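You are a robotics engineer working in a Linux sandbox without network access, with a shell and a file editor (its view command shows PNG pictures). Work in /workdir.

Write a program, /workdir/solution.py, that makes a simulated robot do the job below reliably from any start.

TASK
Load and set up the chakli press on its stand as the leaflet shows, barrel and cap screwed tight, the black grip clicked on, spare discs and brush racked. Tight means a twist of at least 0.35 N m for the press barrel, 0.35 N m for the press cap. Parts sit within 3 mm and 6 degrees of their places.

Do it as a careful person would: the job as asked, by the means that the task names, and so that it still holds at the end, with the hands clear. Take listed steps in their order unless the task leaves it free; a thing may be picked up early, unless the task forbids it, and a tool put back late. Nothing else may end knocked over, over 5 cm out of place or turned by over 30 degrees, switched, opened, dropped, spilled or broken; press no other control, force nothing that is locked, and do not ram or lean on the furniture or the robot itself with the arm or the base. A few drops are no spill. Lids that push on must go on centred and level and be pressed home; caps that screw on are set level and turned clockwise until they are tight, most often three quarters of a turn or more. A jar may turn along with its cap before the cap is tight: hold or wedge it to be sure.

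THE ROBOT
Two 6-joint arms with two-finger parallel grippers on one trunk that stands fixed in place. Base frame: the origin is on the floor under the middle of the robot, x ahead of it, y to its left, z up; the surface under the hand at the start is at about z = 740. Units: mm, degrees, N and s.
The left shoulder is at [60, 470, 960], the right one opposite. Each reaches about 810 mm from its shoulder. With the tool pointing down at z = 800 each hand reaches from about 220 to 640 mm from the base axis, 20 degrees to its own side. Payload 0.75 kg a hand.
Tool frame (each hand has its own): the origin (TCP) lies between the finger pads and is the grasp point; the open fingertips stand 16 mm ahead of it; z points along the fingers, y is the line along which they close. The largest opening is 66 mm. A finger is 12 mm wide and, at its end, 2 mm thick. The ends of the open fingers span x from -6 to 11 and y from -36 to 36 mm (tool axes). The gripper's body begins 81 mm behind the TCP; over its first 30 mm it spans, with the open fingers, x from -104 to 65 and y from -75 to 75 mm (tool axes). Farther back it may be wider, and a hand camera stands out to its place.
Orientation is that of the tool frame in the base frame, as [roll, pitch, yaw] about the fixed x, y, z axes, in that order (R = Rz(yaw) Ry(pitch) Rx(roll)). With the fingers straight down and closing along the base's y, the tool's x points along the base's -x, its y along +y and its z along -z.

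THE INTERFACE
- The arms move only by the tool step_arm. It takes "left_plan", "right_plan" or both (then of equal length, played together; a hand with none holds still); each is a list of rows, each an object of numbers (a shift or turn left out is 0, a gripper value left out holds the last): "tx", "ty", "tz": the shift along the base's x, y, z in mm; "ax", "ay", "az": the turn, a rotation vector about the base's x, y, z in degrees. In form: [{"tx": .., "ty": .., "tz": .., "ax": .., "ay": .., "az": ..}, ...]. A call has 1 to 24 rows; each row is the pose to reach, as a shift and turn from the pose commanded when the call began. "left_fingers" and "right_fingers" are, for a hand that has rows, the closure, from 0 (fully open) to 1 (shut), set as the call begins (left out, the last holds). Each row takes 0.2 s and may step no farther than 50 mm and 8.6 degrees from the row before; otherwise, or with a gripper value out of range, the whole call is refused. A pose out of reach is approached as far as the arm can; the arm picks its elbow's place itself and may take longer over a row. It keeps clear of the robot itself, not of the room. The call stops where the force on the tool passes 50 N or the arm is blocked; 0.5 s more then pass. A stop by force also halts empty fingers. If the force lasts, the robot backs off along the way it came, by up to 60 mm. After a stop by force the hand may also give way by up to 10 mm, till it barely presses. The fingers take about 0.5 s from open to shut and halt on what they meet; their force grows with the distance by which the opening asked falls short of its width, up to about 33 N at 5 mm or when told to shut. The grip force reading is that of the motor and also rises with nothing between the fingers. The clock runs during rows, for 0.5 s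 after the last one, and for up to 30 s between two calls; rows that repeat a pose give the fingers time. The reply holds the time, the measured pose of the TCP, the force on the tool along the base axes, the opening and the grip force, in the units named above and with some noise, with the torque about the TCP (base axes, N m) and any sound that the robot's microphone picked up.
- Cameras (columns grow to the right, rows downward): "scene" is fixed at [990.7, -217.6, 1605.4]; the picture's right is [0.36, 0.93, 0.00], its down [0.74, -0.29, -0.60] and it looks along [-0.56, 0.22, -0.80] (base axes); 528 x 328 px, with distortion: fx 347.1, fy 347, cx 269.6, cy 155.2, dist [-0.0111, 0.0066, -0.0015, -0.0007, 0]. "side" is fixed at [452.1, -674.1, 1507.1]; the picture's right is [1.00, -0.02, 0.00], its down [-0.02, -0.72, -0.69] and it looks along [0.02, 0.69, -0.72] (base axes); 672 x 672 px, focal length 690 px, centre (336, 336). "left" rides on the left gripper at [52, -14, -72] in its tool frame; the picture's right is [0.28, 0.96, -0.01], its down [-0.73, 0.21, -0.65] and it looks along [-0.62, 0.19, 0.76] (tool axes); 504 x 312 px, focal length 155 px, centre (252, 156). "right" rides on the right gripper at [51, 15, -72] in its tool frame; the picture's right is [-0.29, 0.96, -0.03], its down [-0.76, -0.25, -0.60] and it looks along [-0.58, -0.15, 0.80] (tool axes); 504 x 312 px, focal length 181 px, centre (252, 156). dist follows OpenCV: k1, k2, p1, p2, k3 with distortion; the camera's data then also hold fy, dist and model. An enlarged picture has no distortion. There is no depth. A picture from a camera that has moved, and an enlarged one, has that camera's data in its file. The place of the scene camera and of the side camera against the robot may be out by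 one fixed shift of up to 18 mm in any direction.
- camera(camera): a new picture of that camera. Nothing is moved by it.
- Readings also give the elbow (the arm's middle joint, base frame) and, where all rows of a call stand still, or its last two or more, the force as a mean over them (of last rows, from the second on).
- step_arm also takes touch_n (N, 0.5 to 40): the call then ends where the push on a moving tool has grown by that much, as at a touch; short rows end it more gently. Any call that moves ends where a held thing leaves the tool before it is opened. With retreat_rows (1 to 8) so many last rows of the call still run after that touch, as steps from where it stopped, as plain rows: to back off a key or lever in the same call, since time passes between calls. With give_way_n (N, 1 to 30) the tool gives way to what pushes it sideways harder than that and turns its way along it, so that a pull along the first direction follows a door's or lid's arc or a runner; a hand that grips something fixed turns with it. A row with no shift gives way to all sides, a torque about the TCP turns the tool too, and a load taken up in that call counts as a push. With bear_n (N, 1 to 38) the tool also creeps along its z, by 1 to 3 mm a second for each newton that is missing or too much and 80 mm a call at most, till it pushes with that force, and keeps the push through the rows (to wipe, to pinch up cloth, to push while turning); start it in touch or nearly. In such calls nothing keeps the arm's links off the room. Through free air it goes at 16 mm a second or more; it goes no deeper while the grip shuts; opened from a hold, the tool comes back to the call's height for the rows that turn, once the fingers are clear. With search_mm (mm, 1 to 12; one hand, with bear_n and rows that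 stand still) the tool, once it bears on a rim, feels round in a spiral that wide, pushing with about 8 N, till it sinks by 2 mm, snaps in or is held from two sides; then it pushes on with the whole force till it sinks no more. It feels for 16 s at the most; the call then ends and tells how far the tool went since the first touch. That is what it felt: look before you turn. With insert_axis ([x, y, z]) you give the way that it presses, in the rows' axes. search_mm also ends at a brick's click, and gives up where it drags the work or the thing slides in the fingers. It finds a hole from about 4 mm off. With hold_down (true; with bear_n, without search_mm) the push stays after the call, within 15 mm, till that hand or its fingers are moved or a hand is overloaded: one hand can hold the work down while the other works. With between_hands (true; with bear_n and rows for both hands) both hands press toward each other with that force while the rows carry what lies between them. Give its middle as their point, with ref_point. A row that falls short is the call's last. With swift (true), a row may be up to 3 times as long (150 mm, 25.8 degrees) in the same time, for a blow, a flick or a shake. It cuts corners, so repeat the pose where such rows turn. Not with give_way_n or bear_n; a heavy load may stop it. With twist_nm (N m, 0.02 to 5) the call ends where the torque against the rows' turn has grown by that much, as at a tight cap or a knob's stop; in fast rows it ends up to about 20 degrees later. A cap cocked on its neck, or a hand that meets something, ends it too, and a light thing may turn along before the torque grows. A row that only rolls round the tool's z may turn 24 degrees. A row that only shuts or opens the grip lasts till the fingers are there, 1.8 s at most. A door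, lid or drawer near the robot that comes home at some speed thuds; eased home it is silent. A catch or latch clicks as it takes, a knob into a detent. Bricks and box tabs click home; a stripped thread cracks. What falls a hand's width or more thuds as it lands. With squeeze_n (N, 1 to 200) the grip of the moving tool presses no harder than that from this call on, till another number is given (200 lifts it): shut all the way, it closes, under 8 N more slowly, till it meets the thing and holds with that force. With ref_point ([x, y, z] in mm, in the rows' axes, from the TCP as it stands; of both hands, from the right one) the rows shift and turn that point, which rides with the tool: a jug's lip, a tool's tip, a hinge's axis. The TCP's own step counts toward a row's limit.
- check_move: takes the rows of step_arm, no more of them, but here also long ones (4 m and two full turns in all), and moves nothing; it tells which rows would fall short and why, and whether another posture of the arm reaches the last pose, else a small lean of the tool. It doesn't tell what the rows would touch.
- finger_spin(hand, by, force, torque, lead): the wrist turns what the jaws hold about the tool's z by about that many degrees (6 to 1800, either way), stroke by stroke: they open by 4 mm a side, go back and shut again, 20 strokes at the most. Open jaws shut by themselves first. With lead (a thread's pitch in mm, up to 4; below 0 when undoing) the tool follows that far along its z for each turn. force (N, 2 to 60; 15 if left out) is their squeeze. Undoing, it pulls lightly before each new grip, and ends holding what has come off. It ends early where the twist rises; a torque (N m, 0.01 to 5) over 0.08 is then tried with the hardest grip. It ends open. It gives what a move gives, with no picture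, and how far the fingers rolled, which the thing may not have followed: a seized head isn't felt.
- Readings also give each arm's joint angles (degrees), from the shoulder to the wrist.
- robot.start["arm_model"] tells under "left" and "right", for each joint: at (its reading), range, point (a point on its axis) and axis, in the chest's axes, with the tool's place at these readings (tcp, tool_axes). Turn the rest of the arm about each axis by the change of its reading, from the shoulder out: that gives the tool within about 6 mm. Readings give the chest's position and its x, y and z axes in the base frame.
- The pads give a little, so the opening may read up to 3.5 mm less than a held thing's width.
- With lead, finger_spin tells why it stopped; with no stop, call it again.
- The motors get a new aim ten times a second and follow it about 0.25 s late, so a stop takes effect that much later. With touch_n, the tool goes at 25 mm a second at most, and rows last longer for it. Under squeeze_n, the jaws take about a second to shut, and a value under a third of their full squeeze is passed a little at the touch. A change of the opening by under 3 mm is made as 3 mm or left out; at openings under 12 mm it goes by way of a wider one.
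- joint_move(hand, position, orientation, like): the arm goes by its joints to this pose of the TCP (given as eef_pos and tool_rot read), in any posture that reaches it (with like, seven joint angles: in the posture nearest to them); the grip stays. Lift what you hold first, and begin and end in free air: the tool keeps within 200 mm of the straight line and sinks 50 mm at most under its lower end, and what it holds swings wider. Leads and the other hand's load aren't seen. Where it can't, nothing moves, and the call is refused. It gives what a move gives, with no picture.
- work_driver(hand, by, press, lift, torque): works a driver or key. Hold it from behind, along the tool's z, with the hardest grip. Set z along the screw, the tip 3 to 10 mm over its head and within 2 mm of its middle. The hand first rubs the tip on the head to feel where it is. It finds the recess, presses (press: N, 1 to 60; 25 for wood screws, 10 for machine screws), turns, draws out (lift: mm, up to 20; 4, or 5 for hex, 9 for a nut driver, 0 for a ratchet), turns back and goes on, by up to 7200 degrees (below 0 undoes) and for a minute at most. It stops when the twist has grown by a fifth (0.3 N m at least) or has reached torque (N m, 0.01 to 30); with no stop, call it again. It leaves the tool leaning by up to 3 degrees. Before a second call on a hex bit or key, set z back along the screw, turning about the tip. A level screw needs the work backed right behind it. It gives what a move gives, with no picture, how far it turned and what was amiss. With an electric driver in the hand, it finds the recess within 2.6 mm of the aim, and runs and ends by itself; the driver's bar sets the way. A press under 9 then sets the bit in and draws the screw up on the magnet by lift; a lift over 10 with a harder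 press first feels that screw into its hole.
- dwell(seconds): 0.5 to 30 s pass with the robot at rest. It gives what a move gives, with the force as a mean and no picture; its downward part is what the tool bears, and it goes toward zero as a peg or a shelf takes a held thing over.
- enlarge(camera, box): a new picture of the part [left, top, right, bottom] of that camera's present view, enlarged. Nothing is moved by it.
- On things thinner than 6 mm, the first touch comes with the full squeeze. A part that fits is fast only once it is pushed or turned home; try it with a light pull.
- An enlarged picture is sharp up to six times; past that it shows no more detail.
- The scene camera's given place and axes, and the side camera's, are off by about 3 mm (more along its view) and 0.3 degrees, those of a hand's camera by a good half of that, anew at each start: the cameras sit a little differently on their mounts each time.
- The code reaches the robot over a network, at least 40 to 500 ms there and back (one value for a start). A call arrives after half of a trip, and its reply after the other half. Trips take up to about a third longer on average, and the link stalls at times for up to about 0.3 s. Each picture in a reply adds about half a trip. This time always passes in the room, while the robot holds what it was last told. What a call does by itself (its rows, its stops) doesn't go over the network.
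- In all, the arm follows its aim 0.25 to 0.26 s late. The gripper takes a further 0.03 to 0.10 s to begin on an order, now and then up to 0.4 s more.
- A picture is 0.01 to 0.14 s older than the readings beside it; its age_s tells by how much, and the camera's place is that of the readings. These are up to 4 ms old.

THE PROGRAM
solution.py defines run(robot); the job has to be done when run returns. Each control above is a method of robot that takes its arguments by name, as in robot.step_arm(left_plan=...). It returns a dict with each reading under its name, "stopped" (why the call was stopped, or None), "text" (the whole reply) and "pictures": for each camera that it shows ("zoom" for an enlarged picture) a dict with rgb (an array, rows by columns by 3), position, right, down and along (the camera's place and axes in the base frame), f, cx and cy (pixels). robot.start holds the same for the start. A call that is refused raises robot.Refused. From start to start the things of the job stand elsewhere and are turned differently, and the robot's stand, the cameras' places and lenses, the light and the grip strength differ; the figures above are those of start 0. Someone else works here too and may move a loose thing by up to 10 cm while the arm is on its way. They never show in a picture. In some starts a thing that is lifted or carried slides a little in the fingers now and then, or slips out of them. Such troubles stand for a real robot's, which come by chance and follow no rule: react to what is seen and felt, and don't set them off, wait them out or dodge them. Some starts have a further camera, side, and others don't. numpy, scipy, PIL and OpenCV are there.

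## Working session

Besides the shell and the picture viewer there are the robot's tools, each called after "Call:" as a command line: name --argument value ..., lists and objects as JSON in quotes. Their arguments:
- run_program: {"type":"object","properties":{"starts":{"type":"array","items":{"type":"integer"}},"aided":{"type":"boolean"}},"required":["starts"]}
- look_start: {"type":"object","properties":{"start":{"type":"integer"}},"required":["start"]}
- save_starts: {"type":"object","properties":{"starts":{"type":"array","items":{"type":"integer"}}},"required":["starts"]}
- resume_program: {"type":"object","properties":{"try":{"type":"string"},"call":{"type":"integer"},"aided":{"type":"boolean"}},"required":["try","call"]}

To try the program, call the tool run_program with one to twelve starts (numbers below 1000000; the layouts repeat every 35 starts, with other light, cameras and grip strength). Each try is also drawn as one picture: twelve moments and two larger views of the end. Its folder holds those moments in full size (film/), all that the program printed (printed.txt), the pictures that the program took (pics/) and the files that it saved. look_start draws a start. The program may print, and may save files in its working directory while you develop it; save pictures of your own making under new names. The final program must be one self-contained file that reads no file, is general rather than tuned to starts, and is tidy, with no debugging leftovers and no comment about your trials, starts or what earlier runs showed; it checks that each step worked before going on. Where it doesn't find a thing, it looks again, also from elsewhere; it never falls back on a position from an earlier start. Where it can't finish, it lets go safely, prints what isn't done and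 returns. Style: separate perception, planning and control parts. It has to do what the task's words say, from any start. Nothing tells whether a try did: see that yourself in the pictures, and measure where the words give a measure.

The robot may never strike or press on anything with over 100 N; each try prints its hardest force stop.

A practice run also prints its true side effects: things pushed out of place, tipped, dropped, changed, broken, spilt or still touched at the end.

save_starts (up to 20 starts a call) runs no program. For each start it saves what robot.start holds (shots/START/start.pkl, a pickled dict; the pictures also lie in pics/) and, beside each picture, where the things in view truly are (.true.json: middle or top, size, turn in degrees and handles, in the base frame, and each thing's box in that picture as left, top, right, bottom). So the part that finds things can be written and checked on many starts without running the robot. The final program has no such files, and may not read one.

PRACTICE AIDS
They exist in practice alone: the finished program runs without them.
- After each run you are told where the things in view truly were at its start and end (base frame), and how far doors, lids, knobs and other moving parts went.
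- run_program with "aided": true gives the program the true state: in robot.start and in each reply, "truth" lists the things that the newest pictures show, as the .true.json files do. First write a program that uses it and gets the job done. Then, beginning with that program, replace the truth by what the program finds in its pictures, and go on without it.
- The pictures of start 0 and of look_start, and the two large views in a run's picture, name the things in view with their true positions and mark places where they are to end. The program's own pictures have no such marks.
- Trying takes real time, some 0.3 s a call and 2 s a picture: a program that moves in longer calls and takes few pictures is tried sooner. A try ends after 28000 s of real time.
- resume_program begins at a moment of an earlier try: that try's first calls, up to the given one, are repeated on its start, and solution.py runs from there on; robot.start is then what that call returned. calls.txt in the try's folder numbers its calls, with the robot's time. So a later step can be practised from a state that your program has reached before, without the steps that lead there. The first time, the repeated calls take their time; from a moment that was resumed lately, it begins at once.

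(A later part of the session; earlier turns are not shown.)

```bash
cd /workdir; wc -l src/*.py; cat src/z_job.py
```

```text
   242 src/a_head.py
   215 src/b_models.py
   276 src/c_edges.py
   101 src/d_kinematics.py
   127 src/e_calibration.py
   345 src/f_scene.py
   396 src/g_planning.py
   219 src/h_control.py
   214 src/i_looking.py
   399 src/j_skills.py
   294 src/z_job.py
  2828 total


# ============================================================================ the job

WING_LEAD = 2.0     # degrees by which the wing grip is set ahead, since the cap drags it along


@dataclass
class Step:
    """One picture of the leaflet. A place is given as a part that is already there and a point in its frame."""
    part: Part
    rims: list          # the places where the part meets a rim on its way down
    seat: tuple
    drop: float = 0.0   # how far above its seat it is let go, where the fingers cannot follow it down
    slack: float = 2.0  # how far short of its seat it may rest before it is screwed or pressed home
    snug: bool = False  # whether the bore past its rim may grip it
    attitude: np.ndarray = field(default_factory=lambda: np.eye(4))
    done: bool = False


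def leaflet_steps(scene):
    stand, middle = scene.stand, POCKET * [1, 1, 0]
    ring, star, barrel, dough, plunger, wing, cap, grip, brush = scene.parts[len(SLOTS):]
    scene.parts[:len(SLOTS)] = sorted(scene.parts[:len(SLOTS)], key=lambda disc: disc.centre[0])
    on_edge = turn(Y * 90) @ shift(-scene.parts[0].middle)
    return [*(Step(disc, [(stand, slot + Z * 22.5)], (stand, slot + Z * 9), attitude=on_edge)
              for disc, slot in zip(scene.parts, SLOTS)),
            Step(ring, [(stand, middle)], (stand, POCKET)),
            Step(star, [], (ring, Z * 5.6), drop=14.5),
            Step(barrel, [(ring, Z * RING_HEIGHT)], (ring, Z * 8), slack=6.5),
            Step(dough, [(barrel, Z * 85)], (barrel, Z * 0), drop=49.5, slack=5),
            Step(plunger, [(barrel, Z * 88)], (barrel, Z * 58.2), slack=1, snug=True),
            Step(wing, [(barrel, Z * 87.3)], (barrel, Z * 70.2), attitude=turn(Z * WING_LEAD)),
            Step(cap, [(plunger, Z * 71), (plunger, Z * 57), (barrel, Z * 88)], (barrel, Z * 76.5), slack=7),
            Step(grip, [(plunger, Z * 88)], (plunger, Z * 74), slack=3.5),
            Step(brush, [(stand, SOCKET + Z * 18)], (stand, SOCKET), slack=4)]


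class Job(Hands):
    """Works through the leaflet, checks each step and tries it again after a mishap."""

    steps = ()
    berth = None    # where the stand was put for the work
    vain_pulls = 0  # how often in a row the stand has been pulled without going along
    presses = 0     # how often the grip has been pressed
    wing_lead = WING_LEAD

    def work(self):
        self.persist(self.get_bearings)
        self.steps = leaflet_steps(self.scene)
        self.persist(self.arrange_stand)
        self.order_discs()
        sequels = {BARREL: self.screw_barrel, DOUGH: self.retighten_barrel, WING: self.check_plunger,
                   CAP: self.screw_cap, GRIP: self.click_grip}
        for step in self.steps:
            if step.part.kind is DISC and SKIP_DISCS:  # DEV
                continue  # DEV
            for arm in self.arms:
                arm.snapped = False
            self.persist(self.mount, step)
            if step.part.kind in sequels:
                self.persist(sequels[step.part.kind], step)
            step.done = True

    def persist(self, action, *arguments):
        for _ in range(6):
            try:
                self.recover()
                return action(*arguments)
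            except Mishap as mishap:
                say("MISHAP", mishap)  # DEV
                reason = str(mishap)
        raise Stuck(reason)

    def step_of(self, kind):
        return next(step for step in self.steps if step.part.kind is kind)

    def recover(self):
        """After something went wrong: empty the hands, find what has fallen or got lost, and fetch the stand back."""
        for arm in self.arms:
            part = arm.load
            if part and not self.unload(arm):
                self.find_fallen(part)
        if self.steps and self.scene.missing():
            self.find_missing()
        if self.berth is not None and length(self.scene.stand.centre - self.berth) > 20:
            self.arrange_stand()

    def unload(self, arm):
        """Let go of a part where that is safe. Tells whether it was still in the fingers."""
        if arm.load is self.scene.stand:
            self.release_stand(arm)
        elif arm.load.mounted:
            self.end_stroke(arm)
        elif holding(arm):
            self.lay_down(arm)
        else:
            self.let_go(arm)
            return False
        return True

    def find_fallen(self, part):
        """Find a part that has left the fingers: in its seat, if it hung over that, or round about."""
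        last_seen = part.centre
        step = next(step for step in self.steps if step.part is part)
        seat = self.place_of(step, step.seat)
        if length((carry(seat, part.middle) - last_seen)[:2]) < 15:
            part.pose = seat
            if self.inspect(part):
                part.mounted = self.is_in(step)
                return
        self.refind(part, last_seen)
        part.mounted = self.is_in(step)

    def place_of(self, step, place, above=0.0):
        base, point = place
        scene = self.scene
        spot = carry(base.pose, point * scene.scale) + Z * above * scene.scale
        return shift(spot) @ turn(Z * heading(scene.stand.pose[:, 0])) @ step.attitude

    def sits(self, step, slack=0.0):
        """Whether a part was last seen at its place, or no more than `slack` above it."""
        part, seat = step.part, self.place_of(step, step.seat)
        off = carry(part.pose - seat, part.middle)
        say("SITS", part.name, carry(inverse(self.scene.stand.pose), part.pose[:3, 3]) / part.scale, off, part.offset(part.pose, seat)[1])  # DEV
        return (length(off[:2]) < (5 if part.kind.soft else 3) and -3 < off[2] < max(2.5, slack + 1)
                and part.offset(part.pose, seat)[1] < 6)

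    def is_in(self, step):
        """Whether a part was last seen where it needs no lifting: at its place, or with its foot in a snug bore."""
        if not step.snug:
            return self.sits(step, step.slack)
        off = (step.part.pose - self.place_of(step, step.rims[0]))[:3, 3]
        return length(off[:2]) < 6 and off[2] < -3

    def arrange_stand(self):
        """Slide the stand to where both hands reach it well, after clearing its way; a long way in several pulls."""
        stand, planner = self.scene.stand, self.planner
        for _ in range(9):
            way, blockers = planner.stand_shift()
            say("stand shift", way, [b.name for b in blockers], planner.stand_cost(stand.pose), planner.stand_cost(shift(way) @ stand.pose))  # DEV
            clearings = [planner.clearing(part, planner.room_for_press(way)) for part in blockers]
            move = min([Move(np.inf), *clearings], key=COST)
            while not blockers and length(way) > 9 and not np.isfinite((move := planner.shifting(stand, way)).cost):
                way = 0.6 * way
            if not np.isfinite(move.cost) or self.vain_pulls > 1:
                break
            if not self.take(move):
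                continue
            if blockers:
                self.put_aside(move.arm, move.stopover)
                continue
            self.vain_pulls += 1
            if self.drag_stand(move.arm, way):
                self.vain_pulls = 0
        self.berth = stand.centre

    def order_discs(self):
        """Fill the slots toward the hand that takes the discs, so that the last one can serve to pass them on."""
        discs = self.steps[:len(SLOTS)]
        shoulder = self.handier(discs[0].part.centre).chain.shoulder
        first, last = (length(self.place_of(step, step.seat)[:3, 3] - shoulder) for step in (discs[0], discs[-1]))
        if first < last:
            self.steps[:len(SLOTS)] = discs[::-1]

    def fetch(self, step):
        part = step.part
        for _ in range(8):
            move = self.planner.move(part, self.place_of(step, step.seat, step.drop))
            np.isfinite(move.cost) and say("STEP", move.part.name, move.cost, move.arm.name, move.hold.spot, move.hold.toward, move.stopover is not None and move.stopover[:3, 3], move.arm.chain.solve(move.part.pose @ move.grasp).round())  # DEV
            if self.take(move):
                if move.stopover is None:
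                    return move.arm
                self.put_aside(move.arm, move.stopover)
        raise Mishap(f"the {part.name} could not be taken")

    def see_base(self, arm, step):
        """With the part in hand, see exactly where the things are that it has to meet. Tells whether they stayed."""
        scene, hover = self.scene, arm.pose
        bases = [base for base in dict([*step.rims, step.seat]) if base.kind in (RING, BARREL)]
        lookout = self.planner.lookout(arm, [scene.stand, *bases])
        aside = length((lookout - hover)[:3, 3]) > 1
        say("  lookout", (lookout - hover)[:3, 3] @ hover[:3, :3])  # DEV
        if aside:
            self.travel(arm, lookout, 120)
        if not self.check_stand(arm):
            return False
        for base in bases:
            found = scene.refine(base, [arm.look(np.vstack(base.solids()), 6)], sigmas=(1.5, 1.5, 0.6, 0, 0, 2))
            if found.good and found.shown > 90:
                base.pose = found.pose
        if aside:
            self.travel(arm, hover, 120)
        return True

    def put_in(self, arm, step, spread):
        seat = self.place_of(step, step.seat, step.drop)
        height = (self.place_of(step, step.rims[0]) - seat)[2, 3] if step.rims else 0
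        alike = self.bring(arm, seat, height + 20 * step.snug)     # a snug part must not slide into its bore unseen
        if not self.see_base(arm, step):
            return False
        seat = self.place_of(step, step.seat, step.drop) @ alike
        if step.snug:
            return self.push_in(arm, seat @ arm.grasp, height)
        for base, point in step.rims:
            depth = 8 if base.kind is PLUNGER else 3    # the plunger gives way on the dough
            if not self.pass_rim(arm, self.place_of(step, (base, point)) @ alike, spread, depth):
                return False
        return (self.hang if step.drop else self.set_down)(arm, seat @ arm.grasp, step.slack)

    def mount(self, step):
        part, seat = step.part, self.place_of(step, step.seat)
        if part.kind is STAR and not part.mounted and length((part.centre - seat[:3, 3])[:2]) < 14:
            self.level_in(part, self.scene.part(RING))
            part.pose = seat
            self.persist(self.mount, self.step_of(RING))
        elif not part.mounted:
            arm = self.fetch(step)
            if not any(self.put_in(arm, step, spread) for spread in (0.8, 1.3, 0.8, 1.8)):
                raise Mishap(f"the {part.name} did not go in")
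            part.mounted = True
            self.let_go(arm, step.drop * part.scale)
        elif step.snug and not self.sits(step):
            self.push_on(part, seat, BY_PIN)
        if not self.inspect(part):
            self.find_fallen(part)
        part.mounted = self.is_in(step)
        if not self.sits(step, step.slack):
            raise Mishap(f"the {part.name} does not sit in its place")
        if part.kind is RING:
            self.scene.make_fast(part)

    def check_plunger(self, _):
        """The plunger has to be upright for the cap, and the wing grip may have brushed it."""
        self.mount(self.step_of(PLUNGER))

    def screw_barrel(self, step):
        self.screw(step.part, BARREL_HOME)
        if not (self.inspect(step.part) and self.sits(step)):
            raise Mishap("the barrel is tight short of its seat")
        self.scene.make_fast(step.part)

    def retighten_barrel(self, step):
        """The dough's weight settles the star disc, which eases the barrel on it."""
        self.screw(self.scene.part(BARREL), BARREL_AGAIN)
        if (off := length((step.part.pose - self.place_of(step, step.seat))[:2, 3])) > 3:
            print(f"The dough has landed {off:.1f} mm off the barrel's middle, where the fingers cannot reach it.")

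    def screw_cap(self, step):
        wing, plunger = self.scene.part(WING), self.scene.part(PLUNGER)
        self.screw(step.part, CAP_HOME)
        if not (self.inspect(step.part, wing) and self.sits(step)):
            raise Mishap("the cap is tight short of its seat")
        wing.pose = wing.settled(wing.pose, 10)
        askew = wrap(heading(wing.pose[:, 0]) - heading(self.scene.stand.pose[:, 0]), 180)
        say("askew", askew, self.wing_lead)  # DEV
        if abs(askew) > 5:
            self.turn_back(wing, self.wing_lead - 2 * askew)
            self.wing_lead -= askew
            raise Mishap("the wing grip has turned along with the cap")
        plunger.pose = shift([*step.part.pose[:2, 3], plunger.pose[2, 3]])
        self.inspect(plunger)

    def click_grip(self, step):
        grip, cap = step.part, self.scene.part(CAP)
        if not any(arm.snapped for arm in self.arms):
            self.click_on(grip, carry(cap.pose, Z * CAP_HEIGHT * cap.scale) + Z * 3, self.presses)
            self.presses += 1
        if not (self.inspect(grip) and self.sits(step) and any(arm.snapped for arm in self.arms)):
            raise Mishap("the black grip did not click on")

    def finish(self):
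        """Leave nothing in the fingers, and the hands clear of the work."""
        for _ in range(4):
            try:
                for arm in self.arms:
                    if arm.load:
                        self.unload(arm)
                return self.park()
            except (Mishap, Stuck) as trouble:
                reason = str(trouble)
        for arm in self.arms:
            arm.set_gap(WIDEST)
        raise Stuck(reason)


def run(robot):
    job = Job(robot)
    for action in (job.work, job.finish):
        try:
            action()
        except (Mishap, Stuck) as trouble:
            undone = [step.part.name for step in job.steps if not step.done] if job.steps else ["the whole job"]
            print(f"Stopped, because {trouble}. Not done: {', '.join(undone or ['parking the hands'])}.")
```

```bash
cd /workdir
cat src/j_skills.py
```

```text
# ============================================================================ control: handling

HOVER = 16.0    # how high over its first rim a part is held to be looked at
PECKS = np.array([0 * X, 0 * X, 1.4 * X, -1.4 * X, Y, -Y])   # round a rim; widest along the camera's view
LEAST_TWIST = 0.42      # the twist that the task asks for, with the wrist's own friction


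def holding(arm):
    """Whether the fingers stand as far apart as the part that they took is wide."""
    width = arm.hold.width * arm.load.scale
    return max(0.55, width - (12 if arm.load.kind.soft else 4.5)) < arm.gap < width + 3


class Hands(Scout):
    """The skills: take, carry, put in, let go, screw, click on."""

    bearing = 1.0   # how many times harder than usual a hand has to bear down on what it tightens

    def take(self, move):
        """Close the fingers on a part. Tells whether it did, or found the part elsewhere and needs a new plan."""
        part, arm = move.part, move.arm
        if not self.approach(move):
            return False
        tool, width = part.pose @ move.grasp, move.hold.width * part.scale
        self.close_in(arm, tool, move.hold.depth + 9, abs(opening(move.hold, part.scale) - width) / 2)
        if move.hold.grounded:
            arm.line_to(shift(-Z * 1.5) @ tool, 10, force=-3 * Z)
        slide = inverse(tool) @ arm.pose
        if move.hold.inside:
            arm.widen(width)
        else:
            arm.set_gap(0, rows=4, squeeze_n=4 if part.kind.soft else 200)
        say("  closed", part.name, "gap", arm.gap, "of", width, difference(slide, np.eye(4)))  # DEV
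        arm.load, arm.hold = part, move.hold
        arm.grasp = move.grasp @ motion(difference(slide, np.eye(4)) * [1, 0, 1, 0, 1, 0])
        if not holding(arm):
            self.planner.misses.append(tool)
            raise Mishap(f"the fingers did not close on the {part.name}")
        return True

    def seize(self, move):
        """Take a part that has to be where it was last seen. Returns the arm."""
        if not self.take(move):
            raise Mishap(f"the {move.part.name} is not where it was")
        return move.arm

    def approach(self, move):
        """Bring the open hand over a part, with two looks on the way. Tells whether it lies about as planned."""
        part, arm = move.part, move.arm
        if not np.isfinite(move.cost):
            raise Stuck(f"the {part.name} cannot be reached")
        planned, gap = part.pose, opening(move.hold, part.scale)
        self.travel(arm, backed_off(arm, part.pose @ move.grasp, 80))
        if abs(arm.gap - gap) > 3:
            arm.set_gap(gap, squeeze_n=200)
        views = []
        for distance in (35, None):
            views.append(arm.look(np.vstack(part.solids()), 12))
            if not self.see(part, views, edge_on=move.hold.flat):
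                self.planner.misses.append(planned @ move.grasp)
                self.refind_stand() if part is self.scene.stand else self.refind(part)
                return False
            if (np.array(part.offset(part.pose, planned)) > 8).any():
                return False
            if distance:
                arm.line_to(backed_off(arm, part.pose @ move.grasp, distance), 80)
        return True

    def see(self, part, views, edge_on):
        """Bring a part's pose up to date from pictures. Seen edge on, it takes its height from what it stands on."""
        scene = self.scene
        if part is scene.stand:
            return self.see_stand(views[-1], 8)
        if edge_on and abs(sunk := scene.sunk(part, part.pose)) < 6:
            part.pose = shift(Z * sunk) @ part.pose
        sigmas = (3, 3, 0 if edge_on else 2.5, 3, 3, 6)
        found = scene.refine(part, views[-1:], 8, sigmas)
        if found.good and len(views) > 1 and part.offset(found.pose, part.pose)[0] < 3:
            part.pose = found.pose
            jointly = scene.refine(part, views, 0, sigmas)
            found = jointly if jointly.score > found.score - 0.055 else found
        found.score += part.kind.ragged
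        if found.good:
            part.pose = part.settled(found.pose)
        return found.good

    def close_in(self, arm, tool, above, play):
        """Bring the open fingers down round a part."""
        for _ in range(3):
            self.settle(arm, shift(Z * above) @ tool, min(2.5, 0.5 * play))
            arm.line_to(tool, 20)
            if length((arm.pose - tool)[:3, 3]) > 1.5:
                arm.line_to(tool, 10)
            if length((arm.pose - tool)[:3, 3]) < 3:
                return
        self.planner.misses.append(tool)
        raise Mishap("the fingers did not get round the part")

    @staticmethod
    def settle(arm, tool, tolerance, tries=4):
        """Come down to a pose in free air, again if the joints stick too far beside it."""
        for attempt in range(tries):
            if attempt:
                arm.line_to(shift(Z * 5) @ tool, 30, rest=0)
            arm.line_to(tool, 15 if attempt else 40)
            say("   settle", difference(arm.pose, tool))  # DEV
            if length((arm.pose - tool)[:2, 3]) < tolerance:
                break

    def check_load(self, arm):
        """See how the part sits in the fingers. Returns by how many mm it has slid."""
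        part, tool = arm.load, arm.pose
        if not holding(arm):
            raise Mishap(f"the {part.name} has slipped out")
        before = part.pose = tool @ inverse(arm.grasp)
        width = arm.hold.width * part.scale
        squash = min(1, (arm.gap + 1) / width) if part.kind.soft else 1
        if arm.gap < squash * width - 3:
            arm.grasp = shift(Z * (part.shape.corners[:, 2].max() - 8 - carry(arm.grasp, Z * TIP)[2])) @ arm.grasp
            raise Mishap(f"the {part.name} has slid down to its thin end")
        wobble = 0 if arm.hold.flat or part.kind.soft else 1.5
        found = match_held(part, arm.look(np.vstack(part.solids()), 10), tool, squash, wobble)
        say("  held", part.name, found.score, int(found.shown), arm.gap, carry(found.pose - part.pose, part.middle) @ arm.pose[:3, :3], difference(found.pose, part.pose)[3:] @ arm.pose[:3, :3])  # DEV
        if found.score + part.kind.ragged < 0.4:
            raise Mishap(f"the {part.name} is not in the fingers as it was taken")
        if found.good:
            part.pose, arm.grasp = found.pose, inverse(found.pose) @ tool
        return np.linalg.norm(carry(part.pose - before, part.shape.corners), axis=1).max()

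    def bring(self, arm, goal, height):
        """Carry the held part over a pose. Returns the turn, of those that leave it the same, that it has there."""
        for _ in range(3):
            alike = self.planner.best_alike(arm, goal)
            if alike is None:
                raise Mishap(f"the {arm.load.name} cannot be set down as it is held")
            self.travel(arm, arm.chain.within_reach(shift(Z * (height + HOVER)) @ goal @ alike @ arm.grasp, 20), 120)
            if self.check_load(arm) < 5:
                break
        return alike

    def pass_rim(self, arm, place, spread, depth):
        """Lower the held part `depth` mm past a rim that it meets within `spread` mm of this place, if it goes in."""
        for aside in carry(turn(Z * heading((place @ arm.grasp)[:, 0])), spread * PECKS):
            tool = place @ arm.grasp
            aim = shift(aside) @ tool
            self.settle(arm, shift(Z * 4) @ aim, 1.2, 2)
            for deep in range(3, depth + 7, 3):
                arm.line_to(shift(-Z * deep) @ aim, 12, learn=False)
                sunk = (tool - arm.pose)[2, 3]
                say("   rim", 0, deep, difference(arm.pose, tool)[:3] @ self.scene.stand.pose[:3, :3], difference(arm.pose, tool)[3:])  # DEV
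                if sunk > depth:
                    return True
                if deep - sunk > 3:
                    break
            arm.line_to(shift(Z * 9) @ aim, 30)
            if self.check_load(arm) > 8:
                break
        return False

    @staticmethod
    def set_down(arm, tool, slack):
        """Lower the held part till it rests, pushing if that is over `slack` mm short. Tells whether it came near."""
        for push in (2, 5, 8):
            arm.line_to(shift(-Z * 1.5) @ tool, 30, force=-push * Z)
            say("   down", push, difference(arm.pose, tool))  # DEV
            if (arm.pose - tool)[2, 3] < slack:
                return True
        return (arm.pose - tool)[2, 3] < slack + 5

    @staticmethod
    def push_home(arm, tool):
        """Push the held part down a bore that grips it, with little more force than that takes."""
        push = 0
        for _ in range(30):
            short = (arm.pose - tool)[2, 3]
            if short < 0.8 or push > 28:
                break
            aim = max(short - 6, 0)
            arm.line_to(shift(Z * aim) @ tool, 20, force=-push * Z)
            say("   push", push, arm.force[2], difference(arm.pose, tool))  # DEV
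            push += np.clip(0.6 * ((arm.pose - tool)[2, 3] - aim), -1, 3)

    def push_in(self, arm, tool, depth):
        """Push the held part so deep into a bore that may grip it. Tells whether it entered."""
        self.settle(arm, shift(Z * (depth + 3)) @ tool, 0.8)
        arm.load.mounted = True
        self.push_home(arm, tool)
        arm.load.mounted = (arm.pose - tool)[2, 3] < depth - 4
        return arm.load.mounted

    def push_on(self, part, seat, holds):
        """Set a part upright and home that is in its bore already, where lifting it would take the press along."""
        move, _ = self.planner.stroke(part, holds)
        arm = self.seize(move)
        tool = min(seat @ part.symmetries @ arm.grasp, key=lambda tool: length(difference(tool, arm.pose)[3:]))
        arm.line_to(shift(Z * max((arm.pose - tool)[2, 3], 0)) @ tool, 15, learn=False)
        self.push_home(arm, tool)
        self.let_go(arm)

    def hang(self, arm, tool, slack):
        """Hold a part still at a pose, or as much higher as the fingers need to open. Tells whether it got there."""
        fingers = carry(tool, hand_points(round(arm.gap), arm.side))
        room = 3.5 if arm.load.kind.soft else 1.2
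        tool = shift(Z * max(0, Relief(self.scene, arm.load).overlap(fingers, 0) + room)) @ tool
        self.settle(arm, tool, 0.7, 10)
        if (arm.pose - tool)[2, 3] < -0.5:
            arm.line_to(shift(Z * 0.5) @ tool, 10)
        return (arm.pose - tool)[2, 3] < slack

    def let_go(self, arm, drop=0.0):
        """Open the fingers, little by little if the part has a drop to fall, and draw back to see it."""
        part, tool = arm.load, arm.pose
        part.pose, arm.load = shift(-Z * drop) @ tool @ inverse(arm.grasp), None
        if not drop:
            arm.exert(tool)
        else:
            arm.widen(arm.hold.width * part.scale + 1)
            if part.kind.soft:
                arm.line_to(shift(Z * 10) @ tool, 30)
        arm.set_gap(opening(arm.hold, part.scale), rows=3)
        arm.line_to(arm.chain.within_reach(shift(Z * 25) @ tool, 20), 40)
        self.travel(arm, backed_off(arm, tool, 85), 100)

    def level_in(self, disc, ring):
        """Free a disc that has caught on the ring's top: the socket bears it while the ring slides from under it."""
        stand, overhang = self.scene.stand, unit((disc.centre - ring.centre) * [1, 1, 0])
        way = carry(stand.pose, (SOCKET + Z * 7) * stand.scale) - ring.pose[:3, 3]
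        arm = self.seize(self.planner.shifting(ring, way))
        home, ring.mounted = arm.pose, False
        before, after = way - 3 * overhang, way + 7 * overhang
        for stage in (Z * 40, before + Z * 26, before, after, after + Z * 26, Z * 40):
            arm.line_to(shift(stage) @ home, 25)
        if not (self.pass_rim(arm, shift(Z * 7) @ ring.pose, 1, 3) and self.set_down(arm, home, 2)):
            raise Mishap(f"the {ring.name} did not go back in")
        ring.mounted = True
        self.let_go(arm)

    def put_aside(self, arm, place):
        alike = self.bring(arm, place, 14 * (arm.load.kind is DISC))
        self.set_down(arm, place @ alike @ arm.grasp, 4)
        self.let_go(arm)

    def lay_down(self, arm):
        """Put what a hand holds on a free place, going by feel."""
        arm.load.pose = arm.pose @ inverse(arm.grasp)
        place = self.planner.resting_place(arm)
        if place is not None:
            tool = place @ self.planner.best_alike(arm, place) @ arm.grasp
            self.travel(arm, arm.chain.within_reach(shift(Z * 25) @ tool, 20), 120)
            self.set_down(arm, tool, 4)
        self.let_go(arm)

    def end_stroke(self, arm):
        part, seated = arm.load, arm.load.pose
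        self.let_go(arm)
        part.pose = seated
        self.check_stand(arm)

    def screw(self, part, tightening):
        """Turn a part down its thread, stroke by stroke, until it has borne the twist long enough."""
        beats = tightening.beats
        for _ in range(20):
            part.pose = part.settled(part.pose)
            move, angle = self.planner.stroke(part, tightening.holds)
            arm = self.seize(move)
            begun = arm.q[5]  # DEV
            if self.spin(arm, angle):
                beats = self.tighten(arm, tightening, beats)
            say("  stroke", part.name, arm.name, angle, begun - arm.q[5], beats)  # DEV
            self.end_stroke(arm)
            if beats <= 0:
                return
        raise Stuck(f"the {part.name} does not get tight")

    @staticmethod
    def spin(arm, angle):
        """Turn the held part clockwise down its thread, bearing on the stand. Tells whether the twist has risen."""
        start = arm.pose
        axis = (start @ inverse(arm.grasp))[:3, 3]
        arm.exert(start, 5)
        path = [shift(-Z * LEAD * a / 360) @ turn(-Z * a, axis) @ start for a in np.linspace(0, angle, 60)[1:]]
        reply = arm.follow(arm.chain.solve(np.array(path)), 34, force=-7 * Z, twist_nm=0.2)
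        return bool(reply["stopped"]) or arm.torque[2] > 0.2

    def tighten(self, arm, tightening, beats):
        """Keep up the twist on the held part for some beats, or till it turns on or slips far. Returns those left.

        A beat counts the less, the weaker the twist was. Where the pads or the stand slip, the hand bears down harder.
        """
        start, turned = arm.pose, 0
        axis = (start @ inverse(arm.grasp))[:3, 3]
        asked = wanted = tightening.twist
        for _ in range(3 * tightening.beats + 10):
            here = shift(Z * (arm.pose - start)[2, 3]) @ turn(-Z * turned, axis) @ start
            arm.exert(here, self.bearing * tightening.push, asked)
            before, turned = turned, difference(start, arm.pose)[5]
            if turned > max(before + 2.2, 10) and arm.torque[2] > LEAST_TWIST:
                self.bearing = min(self.bearing + 0.35, 1.7)
            beats -= np.interp(arm.torque[2], [LEAST_TWIST, 0.82 * wanted], [0, 1])
            asked = min(asked + np.clip(0.5 * (wanted - arm.torque[2]), -0.3, 0.07), 1.3 * wanted)
            say("   twist", turned, arm.torque[2], arm.force[2], (arm.pose - start)[2, 3])  # DEV
            if beats <= 0 or turned > 32:
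                break
        return beats

    def turn_back(self, wing, angle):
        """Wrench the wing grip anticlockwise, which eases the cap on it, and leave it turned by an angle."""
        arm = self.seize(self.planner.easiest(wing, BY_WINGS_RING))
        start = arm.pose
        for turned in (max(angle, 16), angle):
            arm.line_to(turn(Z * turned, wing.centre) @ start, 12, force=-7 * Z)
        self.let_go(arm)
        self.check_stand(arm)

    def click_on(self, grip, rod, tries):
        """Press the grip home while the other hand pinches the rod, which spares the dough.

        Once that was tried in vain, the pinch is canted so that the rod also binds in the cap,
        and made nearer to the fingertips, which leaves the grip a longer way down to them.
        """
        cost, holder, pinch, presser, press = self.planner.brace(rod, carry(grip.pose, Z * GRIP_HEIGHT * grip.scale))
        say("brace", cost, holder.name, holder.chain.solve(pinch).round(), pinch[:3, 2], presser.chain.solve(press).round())  # DEV
        if not np.isfinite(cost):
            raise Stuck("the press cannot be reached with both hands")
        holder.set_gap(WIDEST, squeeze_n=200)
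        presser.set_gap(0, squeeze_n=200)
        self.travel(holder, pinch @ shift(-Z * 60))
        try:
            self.pinch(holder, pinch @ shift(-Z * min(2 * tries ** 0.6, 4.5)), ROD_WIDTH * grip.scale)
            pinched, self.active = holder.pose, None
            self.travel(presser, presser.chain.within_reach(shift(Z * 25) @ press, 20), 120)
            if tries:
                holder.roll(-7 * np.sign(holder.q[5]))
            self.press(presser, shift(0.6 * (holder.pose @ inverse(pinched) @ press - press)[:3, 3]) @ press)
            holder.line_to(shift(Z) @ pinched, 15, force=2 * Z)
            say("  lifted", difference(holder.pose, pinched))  # DEV
        finally:
            if self.active is presser:
                self.park()
            self.active = holder
            holder.set_gap(WIDEST, rows=3)
            holder.line_to(pinch @ shift(-Z * 60), 60)

    @staticmethod
    def pinch(arm, tool, width):
        """Reach level for an upright rod and close on it, a little higher or lower if the fingers meet something."""
        for higher in (0, 2, -2, 4):
            for _ in range(4):
                arm.line_to(shift(Z * (higher + 4)) @ tool @ shift(-Z * 6), 50, rest=0)
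                arm.line_to(shift(Z * higher) @ tool, 15)
                say("   pinch", difference(arm.pose, tool)[:3] @ tool[:3, :3])  # DEV
                if length((arm.pose - tool)[:3, 3] - Z * higher) < 1.5:
                    break
            arm.set_gap(0, rows=4)
            say("   pinched", arm.gap, difference(arm.pose, tool)[:3] @ tool[:3, :3])  # DEV
            if abs(arm.gap + 1 - width) < 3:
                return
            arm.set_gap(WIDEST, rows=3)
        raise Mishap("the fingers did not close on the plunger's rod")

    def press(self, arm, tool):
        """Push down with the shut fingers, harder and harder until there is a snap."""
        self.settle(arm, shift(Z * 5) @ tool, 1.5)
        arm.line_to(tool, 15, force=-2 * Z)
        for push in range(4, 47, 3):
            if arm.snapped or arm.force[2] > 37 or (tool - arm.pose)[2, 3] > 11:
                break
            arm.exert(shift(Z * (arm.pose - tool)[2, 3]) @ tool, push)
            say("   press", push, arm.force[2], difference(arm.pose, tool)[:3])  # DEV
        arm.exert(arm.pose)
        arm.line_to(arm.chain.within_reach(shift(Z * 25) @ tool, 20), 40)

    def drag_stand(self, arm, way):
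        """Slide the stand in short steps, pulling the harder the more it lags. Tells whether it went along.

        The hand bears down only as much as keeps the fingers from riding up out of the pocket.
        """
        start, pull, gone = arm.pose, 11 * unit(way), 0
        outward = unit((start[:3, 3] - arm.chain.shoulder) * [1, 1, 0])
        for _ in range(int(length(way) / 10) + 7):
            aim = shift(unit(way) * min(gone + 12, length(way))) @ start
            push = 2 + 0.45 * abs(pull @ outward) + max((arm.pose - start)[2, 3], 0)
            arm.line_to(aim, 40, force=pull - push * Z)
            lag, gone = (aim - arm.pose)[:3, 3], (arm.pose - start)[:3, 3] @ unit(way)
            pull += 0.18 * lag * [1, 1, 0]
            say("  dragged", lag, pull, arm.gap, arm.force)  # DEV
            if lag[2] < -3.5 or length(pull) > 25 or gone > length(way) - 4:
                break
        self.release_stand(arm)
        return gone > 5

    def release_stand(self, arm):
        stand, before = self.scene.stand, self.scene.stand.pose
        self.let_go(arm)
        after, stand.pose = stand.pose, before
        self.scene.move_stand(shift([*after[:2, 3], before[2, 3]]) @ turn(Z * heading(after[:, 0])))
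        self.refind_stand()
```

```bash
cd /workdir; cat src/g_planning.py
```

```text
# ============================================================================ planning

TRUNK = rectangle(0, 195, -700, 700, 880)   # the top of the robot's trunk, with the room that the arms leave round it
ROLLS = (-133, 163)                         # the wrist's roll as a stroke of screwing ends and begins
COST = operator.attrgetter("cost")


def box_points(x0, x1, y0, y1, z0, z1, step=16):
    axes = [np.linspace(a, b, int((b - a) / step) + 2) for a, b in ((x0, x1), (y0, y1), (z0, z1))]
    points = np.stack(np.meshgrid(*axes), axis=-1).reshape(-1, 3)
    return points[((points == [x0, y0, z0]) | (points == [x1, y1, z1])).any(axis=1)]


@functools.lru_cache(maxsize=80)
def hand_points(gap, side):
    """Points all over a hand with its fingers and camera, in the tool's frame."""
    fingers = [(x, sign * (gap / 2 + y), TIP - back) for sign in (1, -1)
               for back in (0, 5, 10, 16, 23, 31, 40, 50, 60, 70, 85)
               for x in np.linspace(max(-0.6 - 0.36 * back, -26), 30 if back > 50 else 9 + 0.21 * back, 2 + back // 20)
               for y in (0.09 * back, min(1 + 0.44 * back, 29))]
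    return np.vstack([fingers, box_points(-39, 39, -79, 79, -108, -77), box_points(-108, -46, -26, 26, -150, -85),
                      box_points(34, 69, -11 * side - 20, -11 * side + 20, -95, -56),
                      box_points(-50, 50, -50, 50, -245, -108, 25)])


class Relief:
    """The height of all that stands on the table, on a grid, spread sideways by each of some margins."""

    CELL, CORNER, SIZE = 2.0, np.array([60.0, -800.0]), (440, 800)
    MARGINS = (2, 6, 16)

    def __init__(self, scene, *without, more=()):
        self.heights = np.full(self.SIZE, scene.table, np.float32)
        solids = [TRUNK, *scene.boards, *scene.holders, *more]
        solids += [solid for part in scene.known(*without) for solid in part.solids()]
        for corners in sorted(solids, key=lambda corners: corners[:, 2].max()):
            outline = cv2.convexHull(np.stack(self.cells(corners)[::-1], axis=1))
            cv2.fillConvexPoly(self.heights, outline, float(corners[:, 2].max()))
        self.spread = [cv2.dilate(self.heights, self.disk(margin)) for margin in self.MARGINS]
        if scene.boards:
            self.spread[1:] = np.maximum(self.spread[1:], self.leaflet(scene))

    def cells(self, points):
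        cells = ((points[..., :2] - self.CORNER) / self.CELL + 0.5).astype(np.int32)
        return cells[..., 0].clip(0, self.SIZE[0] - 1), cells[..., 1].clip(0, self.SIZE[1] - 1)

    def disk(self, radius):
        return cv2.getStructuringElement(cv2.MORPH_ELLIPSE, (2 * round(radius / self.CELL) + 1,) * 2)

    def leaflet(self, scene):
        """A slope that covers the leaflet, which leans back behind the boards."""
        x, y = np.indices(self.SIZE, np.float32) * self.CELL + self.CORNER[:, None, None]
        foot = np.mean([board[:, 0].max() for board in scene.boards]) + 20
        between = np.abs(y - np.vstack(scene.boards)[:, 1].mean()) < 280
        return scene.table + np.clip(x - foot, 0, 260) * between

    def overlap(self, points, margin):
        """How far each set of points has to rise to be clear of the relief with that margin (an index)."""
        return (self.spread[margin][self.cells(points)] - points[..., 2]).max(axis=-1)

    def crowding(self, points):
        """A cost for each set of points that comes near the relief; endless where it cuts in."""
        tight, near, wide = (self.overlap(points, margin) for margin in range(3))
        return np.where(tight > 0.5, np.inf, np.clip(near + 2, 0, 5) * 0.5 + np.clip(wide + 4, 0, 15) * 0.06)

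    def level_spots(self, spots, footprint):
        """Those spots round which the surface is bare and level, over a footprint and a little farther."""
        cells = self.cells(spots[:, None] + footprint)
        high, low = (spread(self.heights, self.disk(10))[cells] for spread in (cv2.dilate, cv2.erode))
        return spots[(high.max(axis=1) - low.min(axis=1) < 0.5) & (np.abs(high[:, 0] - spots[:, 2]) < 2.9)]


def opening(hold, scale):
    return min(WIDEST, hold.width * scale + (-16 if hold.inside else 12 if hold.flat else 20))


@dataclass
class Move:
    """One pick and place. `grasp` is the tool's pose in the part's frame; a `stopover` is a place on the way."""
    cost: float
    part: Part = None
    arm: object = None
    hold: Hold = None
    grasp: np.ndarray = None
    stopover: np.ndarray = None


class Planner:
    """Chooses arms, holds, stopovers and ways through the air."""

    def __init__(self, scene, arms):
        self.scene, self.arms = scene, arms
        self.misses = []    # poses of the tool at which a part was to be taken, in vain

    @staticmethod
    def tool_costs(arm, tools, gap, relief):
        """What it costs an arm to bring its tool down to each of these poses."""
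        chain = arm.chain
        above = chain.within_reach(shift(Z * 30) @ tools, 5)
        costs = (chain.strain(chain.solve(tools)) + chain.strain(chain.solve(above))) / 2
        costs += (np.degrees(np.arccos(np.clip(-tools[..., 2, 2], -1, 1))) / 45) ** 2
        costs += np.where(np.abs(tools[..., 2, 1]) > 0.52, np.inf, 0)
        able = np.isfinite(costs)
        if relief is not None and able.any():
            costs[able] += relief.crowding(carry_all(tools[able], hand_points(round(gap), arm.side)))
        return costs

    def hold_costs(self, part, pose, relief):
        """The costs of having a part at a pose, by arm, hold and symmetry of the part."""
        def costs(arm, hold):
            lever = length((pose[:3, :3] @ (hold.spot * part.scale - part.middle))[:2])
            tools = pose @ part.symmetries @ hold.tool(part.scale)
            misses = sum((np.abs(tools - miss) < [0.3, 0.3, 0.3, 12]).all(axis=(1, 2)) for miss in self.misses)
            return (self.tool_costs(arm, tools, opening(hold, part.scale), relief)
                    + hold.cost / 2 + (lever / 25) ** 4 + 1.5 * misses)

        return np.array([[costs(arm, hold) for hold in part.kind.holds] for arm in self.arms])

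    @staticmethod
    def blindness(part, pose):
        """A cost, by hold and symmetry, for a hand that leans too far onto its camera."""
        rises = np.array([(pose @ part.symmetries @ hold.tool(part.scale))[:, 2, 0] for hold in part.kind.holds])
        return np.clip(-rises / np.sin(np.radians(part.kind.blind_lean)), 0, 1.4) ** 8

    def best_move(self, part, picks, places, stopover=None):
        costs = picks + places.min(axis=-1, keepdims=True)
        arm, hold, symmetry = np.unravel_index(costs.argmin(), costs.shape)
        hold = part.kind.holds[hold]
        grasp = part.symmetries[symmetry] @ hold.tool(part.scale)
        return Move(costs.min(), part, self.arms[arm], hold, grasp, stopover)

    def move(self, part, goal):
        """The next move that brings a part to a pose: straight there, to a stopover, or that of a part in its way."""
        relief = Relief(self.scene, part)
        picks, places = (self.hold_costs(part, pose, relief) for pose in (part.pose, goal))
        if not np.isfinite(picks.min()):
            picks = self.hold_costs(part, shift(Z * 3) @ part.pose, relief)     # it may have been seen too low
        if not np.isfinite(picks.min()):
            return self.unblocking(part)
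        places += self.blindness(part, goal)

        def by_way_of(stopover, obstacles):
            move = self.best_move(part, picks, self.hold_costs(part, shift(Z * 3) @ stopover, obstacles), stopover)
            if np.isfinite(move.cost):
                may_roll = part.kind is not DISC and stopover[2, 2] < 0.7
                onward = self.best_move(part, self.hold_costs(part, stopover, obstacles), places)
                move.cost += onward.cost + 3 + 2 * may_roll
            return move

        best = self.best_move(part, picks, places)
        if best.cost > 6:
            for hope in sorted((by_way_of(stopover, None) for stopover in self.stopovers(part, relief)), key=COST):
                if hope.cost < best.cost - 1:
                    best = min(best, by_way_of(hope.stopover, relief), key=COST)
        return best

    def unblocking(self, part):
        """The move that takes away a loose part which keeps the hands from another."""
        loose = [other for other in self.scene.neighbours(part, self.scene.stand) if not other.mounted]
        loose.sort(key=lambda other: length(other.centre - part.centre))
        for count, other in enumerate(loose, 1):
            if np.isfinite(self.hold_costs(part, part.pose, Relief(self.scene, part, *loose[:count])).min()):
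                return self.clearing(other, [polygon(130, self.scene.table + 2, centre=part.centre), *other.solids()])
        return Move(np.inf, part)

    def clearing(self, part, taken):
        """The move that takes a part to a free place, where some more solids count as taken."""
        picks = self.hold_costs(part, part.pose, Relief(self.scene, part))
        later = Relief(self.scene, part, more=taken)
        return min([Move(np.inf, part)] + [self.best_move(part, picks, self.hold_costs(part, stopover, later), stopover)
                                           for stopover in self.stopovers(part, later)], key=COST)

    def shifting(self, part, way):
        """The move that takes a part so as to shift it without turning it."""
        relief = Relief(self.scene, part)
        costs = sum(self.hold_costs(part, pose, relief) for pose in (part.pose, shift(way) @ part.pose))
        return self.best_move(part, costs, np.zeros(1))

    def stroke(self, part, holds):
        """The move that takes a part on its thread so as to turn it far, and by how many degrees it can."""
        options = [(Move(np.inf, part), 0)]
        for arm in self.arms:
            for hold in holds:
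                grasps = part.symmetries[::-1] @ hold.tool(part.scale)
                postures = arm.chain.solve(part.pose @ grasps)
                rolls = postures[:, 5]
                able = np.isfinite(arm.chain.strain(postures)) & (ROLLS[0] < rolls) & (rolls < ROLLS[1])
                angles = [10 * (np.roll(able, -i).argmin() - 1) for i in range(len(able))]
                cost = length(part.centre - arm.chain.shoulder) + 5 * angle_between(hold.toward, -Z) - max(angles)
                if max(angles) > 30:
                    options.append((Move(cost, part, arm, hold, grasps[np.argmax(angles)]), max(angles)))
        return min(options, key=lambda option: option[0].cost)

    def easiest(self, part, holds):
        """The move that takes a part on the press by one of some holds, with the least strain for the arm."""
        return min((Move(hold.cost + arm.chain.strain(arm.chain.solve(part.pose @ grasp)), part, arm, hold, grasp)
                    for arm in self.arms for hold in holds for grasp in part.symmetries @ hold.tool(part.scale)
                    if (part.pose @ grasp)[2, 2] < 0), key=COST)

    def best_alike(self, arm, goal, relief=None):
        """Of the turns that leave a held part the same, the one that suits the hand best at a goal."""
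        tools = goal @ arm.load.symmetries @ arm.grasp
        gap, relief = opening(arm.hold, arm.load.scale), relief or Relief(self.scene, arm.load)
        costs = np.min([self.tool_costs(arm, shift(Z * up) @ tools, gap, relief) + up for up in (0, 4)], axis=0)
        costs += np.abs(arm.chain.solve(tools) - arm.q).max(axis=-1) / 300
        return arm.load.symmetries[costs.argmin()] if np.isfinite(costs.min()) else None

    def free_places(self, part, rests, relief):
        """For each pose of rest, places on the table and the boards that have room for a part, the handiest first."""
        scene = self.scene
        spots = scene.ground(grid(250, 580, -420, 420, 12)).reshape(-1, 3)
        spots = spots[spots[:, 2] < scene.table + BOARD_HEIGHT + 1]
        spots = spots[np.argsort(np.abs(spots[:, 1]) + 0.5 * spots[:, 0])]
        for rest in rests:
            outline = carry(rest, part.shape.corners) * [1, 1, 0]
            outline = outline[ConvexHull(outline[:, :2]).vertices]
            footprint = np.vstack([outline, outline / 2, (outline + np.roll(outline, 1, axis=0)) / 2])
            inland = carry(inverse(scene.edge), spots[:, None] + outline)[..., 0].min(axis=1) > 35
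            chosen = []
            for spot in relief.level_spots(spots[inland], footprint):
                if len(chosen) < 12 and all(length(spot - other) > 55 for other in chosen):
                    chosen.append(spot)
                    yield shift(spot) @ rest

    def stopovers(self, part, relief):
        """Free places where a part can be stood, or laid again if it lies: for a spare disc, the empty slots."""
        scene = self.scene
        if part.kind is DISC:
            seats = [scene.stand.pose @ disc_seat(slot, scene.scale) for slot in SLOTS]
            return [seat for seat in seats
                    if all(length(other.centre - carry(seat, part.middle)) > 10 for other in scene.known())]
        upright = (part.pose @ part.symmetries)[:, 2, 2].max() > 0.7
        tilts = {tilt for tilt, _ in part.kind.rests if not (tilt and upright)}
        rests = [rest for tilt in tilts for rest in part.ways_to_lie(tilt, step=45)]
        return list(self.free_places(part, rests, relief))

    def resting_place(self, arm):
        """A free place for a held part, in the pose of rest that the hand can give it with the least tilting."""
        part = arm.load
        relief = Relief(self.scene, part)
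        now = angle_between(part.pose[:3, 2], Z)
        for tilt in [*sorted({tilt for tilt, _ in part.kind.rests}, key=lambda tilt: abs(tilt - now)), now, now + 25]:
            places = self.free_places(part, [turn(Z * yaw) @ part.resting(tilt) for yaw in range(0, 360, 30)], relief)
            for place in sorted(places, key=lambda place: length(place[:3, 3] - arm.pose[:3, 3])):
                if self.best_alike(arm, place, relief) is not None:
                    return place
        return None

    def brace(self, rod, crown):
        """For the click: an arm and its pose to pinch the rod from the side, the other and its pose on the crown."""
        relief = Relief(self.scene, *(self.scene.part(kind) for kind in (PLUNGER, CAP, GRIP)))
        pitches, ways = np.meshgrid([10, 15, 20, 26], np.arange(0, 360, 6))
        pinches = np.array([shift(rod + Z * (3 - 0.2 * (pitch - 10))) @ turn(Z * way) @ turn(X * 180)
                            @ turn(Y * (90 - pitch)) @ shift([0.55, 0, 7 - TIP])
                            for pitch, way in zip(pitches.flat, ways.flat)])
        presses = np.array([shift(crown) @ turn(Z * way) @ turn(X * lean) @ DOWN @ shift([-4.25, 0, -TIP])
                            for way in ways[:, 0] for lean in range(-30, 31, 6)])
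        options = []
        for holder, presser in (self.arms, self.arms[::-1]):
            holding = sum(self.tool_costs(holder, pinches @ shift(-Z * back), WIDEST, relief) for back in (0, 60))
            pinch = pinches[(holding := holding + pitches.ravel() / 4).argmin()]
            pressing = self.tool_costs(presser, presses, 0, relief) + 8 * np.abs(presses[:, 2, 1])
            pressing += (2 * presses[:, :2, 0] + 6 * presses[:, :2, 2]) @ pinch[:2, 2]
            options.append((holding.min() + pressing.min(), holder, pinch, presser, presses[pressing.argmin()]))
        return min(options, key=lambda option: option[0])

    def shown(self, arm, tool, part, shape):
        """How many samples of a part's edges a hand's camera sees from a pose of the tool."""
        lens = arm.seat(copy.copy(arm.lens), tool)
        back = inverse(lens.pose)
        others = [(other.shape, back @ other.pose, 0.3) for other in self.scene.neighbours(part, arm.load)]
        return len(Contour(lens, shape, back @ part.pose, others))

    def vantages(self, arm, part, afresh):
        """The cost of seeing a part from two sides, and the poses for it: `afresh`, far from the present one."""
        ways = np.arange(0, 360, 20)
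        distances, leans = np.array([(175, 14), (215, 14), (270, 14), (190, 26), (190, 2), (230, -6)]).T
        poses = np.array([[shift(part.centre) @ turn(Z * way) @ turn(-Y * lean) @ DOWN
                           @ shift(-arm.mount[:3, 3] - SIGHT * far) for far, lean in zip(distances, leans)]
                          for way in ways])
        relief, sparse = Relief(self.scene), part.shape.thinned(100)
        costs = sum(self.tool_costs(arm, shift(-Z * lower) @ poses, arm.gap, relief) for lower in (0, 20))
        costs += distances / 25 + np.abs(leans - 14) / 5
        costs += np.abs(arm.chain.solve(poses) - arm.q).max(axis=-1) / (-40 if afresh else 150)
        able = np.isfinite(costs)
        costs[able] += [max(0, 22 - self.shown(arm, tool, part, sparse)) for tool in poses[able]]
        poses, costs = poses[np.arange(len(ways)), costs.argmin(axis=1)], costs.min(axis=1).clip(0, 100)
        pairs = np.add.outer(costs * 1.01, costs) + np.maximum(120 - np.abs(wrap(np.subtract.outer(ways, ways))), 0) / 8
        return pairs.min(), [poses[i] for i in np.unravel_index(pairs.argmin(), pairs.shape) if costs[i] < 100]

    def lookout(self, arm, parts):
        """A pose near its own from which a hand sees enough of some parts, past what it holds."""
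        def cost(tool):
            lack = sum(max(0.0, 1 - self.shown(arm, tool, part, part.shape) / (100 if part.kind is STAND else 50))
                       for part in parts)
            away = length((tool - here)[:3, 3])
            return lack + away / 400 + (arm.chain.strain(arm.chain.solve(tool)) / 40 if away else 0)

        here = arm.pose
        others = np.array([shift(aside) @ here for aside in np.r_[polygon(40, 15, 8), polygon(75, 25, 8)]])
        others[:, 2, 3] += np.maximum(self.lifts(arm, others), 0)
        return min([here, *others], key=cost)

    def stand_cost(self, pose):
        """How badly the stand stands for the work: one hand must come straight over the press, the other near it."""
        def distances(point):
            return [length((carry(pose, point * self.scene.scale) - arm.chain.shoulder)[:2]) for arm in self.arms]
        near, far = sorted(distances(POCKET))
        cost = (max(near - 525, 0) / 12) ** 2 + (max(far - 570, 0) / 35) ** 2
        for part, slot in zip(self.scene.parts, SLOTS):
            cost += (max(distances(slot)[int(part.centre[1] * self.arms[0].side < 0)] - 570, 0) / 80) ** 2
            cost += (max(TRUNK[:, 0].max() + 95 - carry(pose, slot * self.scene.scale)[0], 0) / 6) ** 2
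        return cost

    def stand_shift(self):
        """The best shift of the stand along the table, and the loose parts that have to make way for it."""
        scene = self.scene
        loose = [part for part in scene.known(scene.stand) if not part.mounted]
        x, y = STAND_HALF * scene.scale
        rim = carry(scene.stand.pose, box_points(-x, x, -y, y, 0, 0, 10))
        relief = Relief(scene, *scene.known())
        room = cv2.distanceTransform((relief.heights < scene.table + 1).astype(np.uint8), cv2.DIST_L2, 5) * relief.CELL
        options = [(self.stand_cost(scene.stand.pose) - 2, np.zeros(3), [])]
        for move in grid(-260, 20, -140, 140, 10).reshape(-1, 3):
            way = rim + np.linspace(0, 1, 12)[:, None, None] * move
            gaps = room[relief.cells(way)].min(axis=1)
            if gaps.min() < min(gaps[0] - 1, 10) or carry(inverse(scene.edge), way[-1])[:, 0].min() < 12:
                continue
            swept = Hull(way[0] + Z * 200, way[-1] + Z * 200, way[0] - Z * 50, way[-1] - Z * 50)
            blockers = [part for part in loose if swept.distance(np.vstack(part.solids())).min() < 5]
            cost = self.stand_cost(shift(move) @ scene.stand.pose) + length(move) / 70 + 4 * len(blockers)
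            options.append((cost + 12 / (gaps[-1] + 1), move, blockers))
        _, move, blockers = min(options, key=lambda option: option[0])
        later = Relief(scene, *scene.known(), more=self.room_for_press(move))
        hemmed_in = [part for part in loose if self.hold_costs(part, part.pose, later).min() > 9]
        return move, blockers + [part for part in hemmed_in if self.hold_costs(part, part.pose, relief).min() < 9]

    def room_for_press(self, move):
        """What the stand sweeps in a shift, and what stands on it there in the end."""
        stand, (x, y, _) = self.scene.stand, POCKET
        solids = [rectangle(-72, 72, 22, 70, 32), polygon(31, 160, 12, centre=POCKET),
                  rectangle(x - 62, x + 62, y - 9, y + 9, 78)]
        top = stand.solids()[0]
        return [np.r_[top, top + move], *(carry(stand.pose, solid * stand.scale) + move for solid in solids)]

    def lifts(self, arm, tools):
        """How far a hand and its load have to rise from each of these poses to pass well clear of everything."""
        points = hand_points(round(arm.gap), arm.side)
        if arm.load:
            points = np.r_[points, carry(inverse(arm.grasp), arm.load.shape.thinned(150).creases[:, :3])]
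        return Relief(self.scene, arm.load).overlap(carry_all(tools, points), 2) + (24 if arm.load else 14)

    def route(self, arm, goal):
        """Postures that lead an arm up as far as needed, and those that lead it across and down to a pose."""
        chain = arm.chain
        ends = np.array([arm.q, chain.solve(goal)])
        postures = np.linspace(*ends, int(np.abs(np.diff(ends, axis=0) / [1.5, 2, 2, 4, 3, 6]).max()) + 2)
        poses = chain.pose(postures)
        lifts = self.lifts(arm, poses)
        if not arm.load:
            from_ends = np.linalg.norm(poses[:, None, :2, 3] - poses[[0, -1], :2, 3], axis=-1).min(axis=1)
            lifts = np.maximum(lifts, self.scene.table + np.minimum(60 + 2 * from_ends, 135) - poses[:, 2, 3])
        apart = np.abs(np.subtract.outer(*[np.arange(len(lifts))] * 2))
        poses[:, 2, 3] += np.maximum((lifts - 6 * np.maximum(apart - 2, 0)).max(axis=1), 0)
        lifted = chain.solve(chain.within_reach(poses, 22))
        lifted = np.clip(postures + wrap(lifted - postures), chain.low + 3, chain.high - 3)
        return straight(chain, arm.pose, poses[0]), np.vstack([lifted, straight(chain, poses[-1], goal)])


def disc_seat(slot, scale):
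    return shift((slot + Z * 9) * scale) @ turn(Y * 90) @ shift(-Z * 1.2 * scale)


DOWN = turn(Y * 180)
SIGHT = turn(-Y * 13)[:3, 2]    # in the tool's frame, the middle of the hand camera's free view


def viewpoint(arm, point, distance, yaw=0.0, lean=0.0, bank=0.0):
    """A pose of the tool from which its camera sees a point; it leans outward as far as the arm's reach asks."""
    outward = turn(Z * heading(point - arm.chain.shoulder)) @ turn(X * bank)
    poses = np.array([shift(point) @ outward @ turn(-Y * (lean + more)) @ turn(Z * yaw) @ DOWN
                      @ shift(-arm.mount[:3, 3] - SIGHT * distance) for more in range(-15, 70, 3)])
    costs = arm.chain.strain(arm.chain.solve(poses)) + np.abs(np.arange(-15, 70, 3)) / 6
    return poses[costs.argmin()] if np.isfinite(costs.min()) else None


def parking(arm):
    outward = turn(Z * 20 * arm.side)
    return shift(arm.chain.shoulder + carry(outward, [300, 0, 40])) @ outward @ DOWN


def backed_off(arm, tool, distance):
    """A pose of the tool drawn back from another, between straight up and straight back."""
    return arm.chain.within_reach(shift(unit(0.5 * Z - tool[:3, 2]) * distance) @ tool, 24)
```

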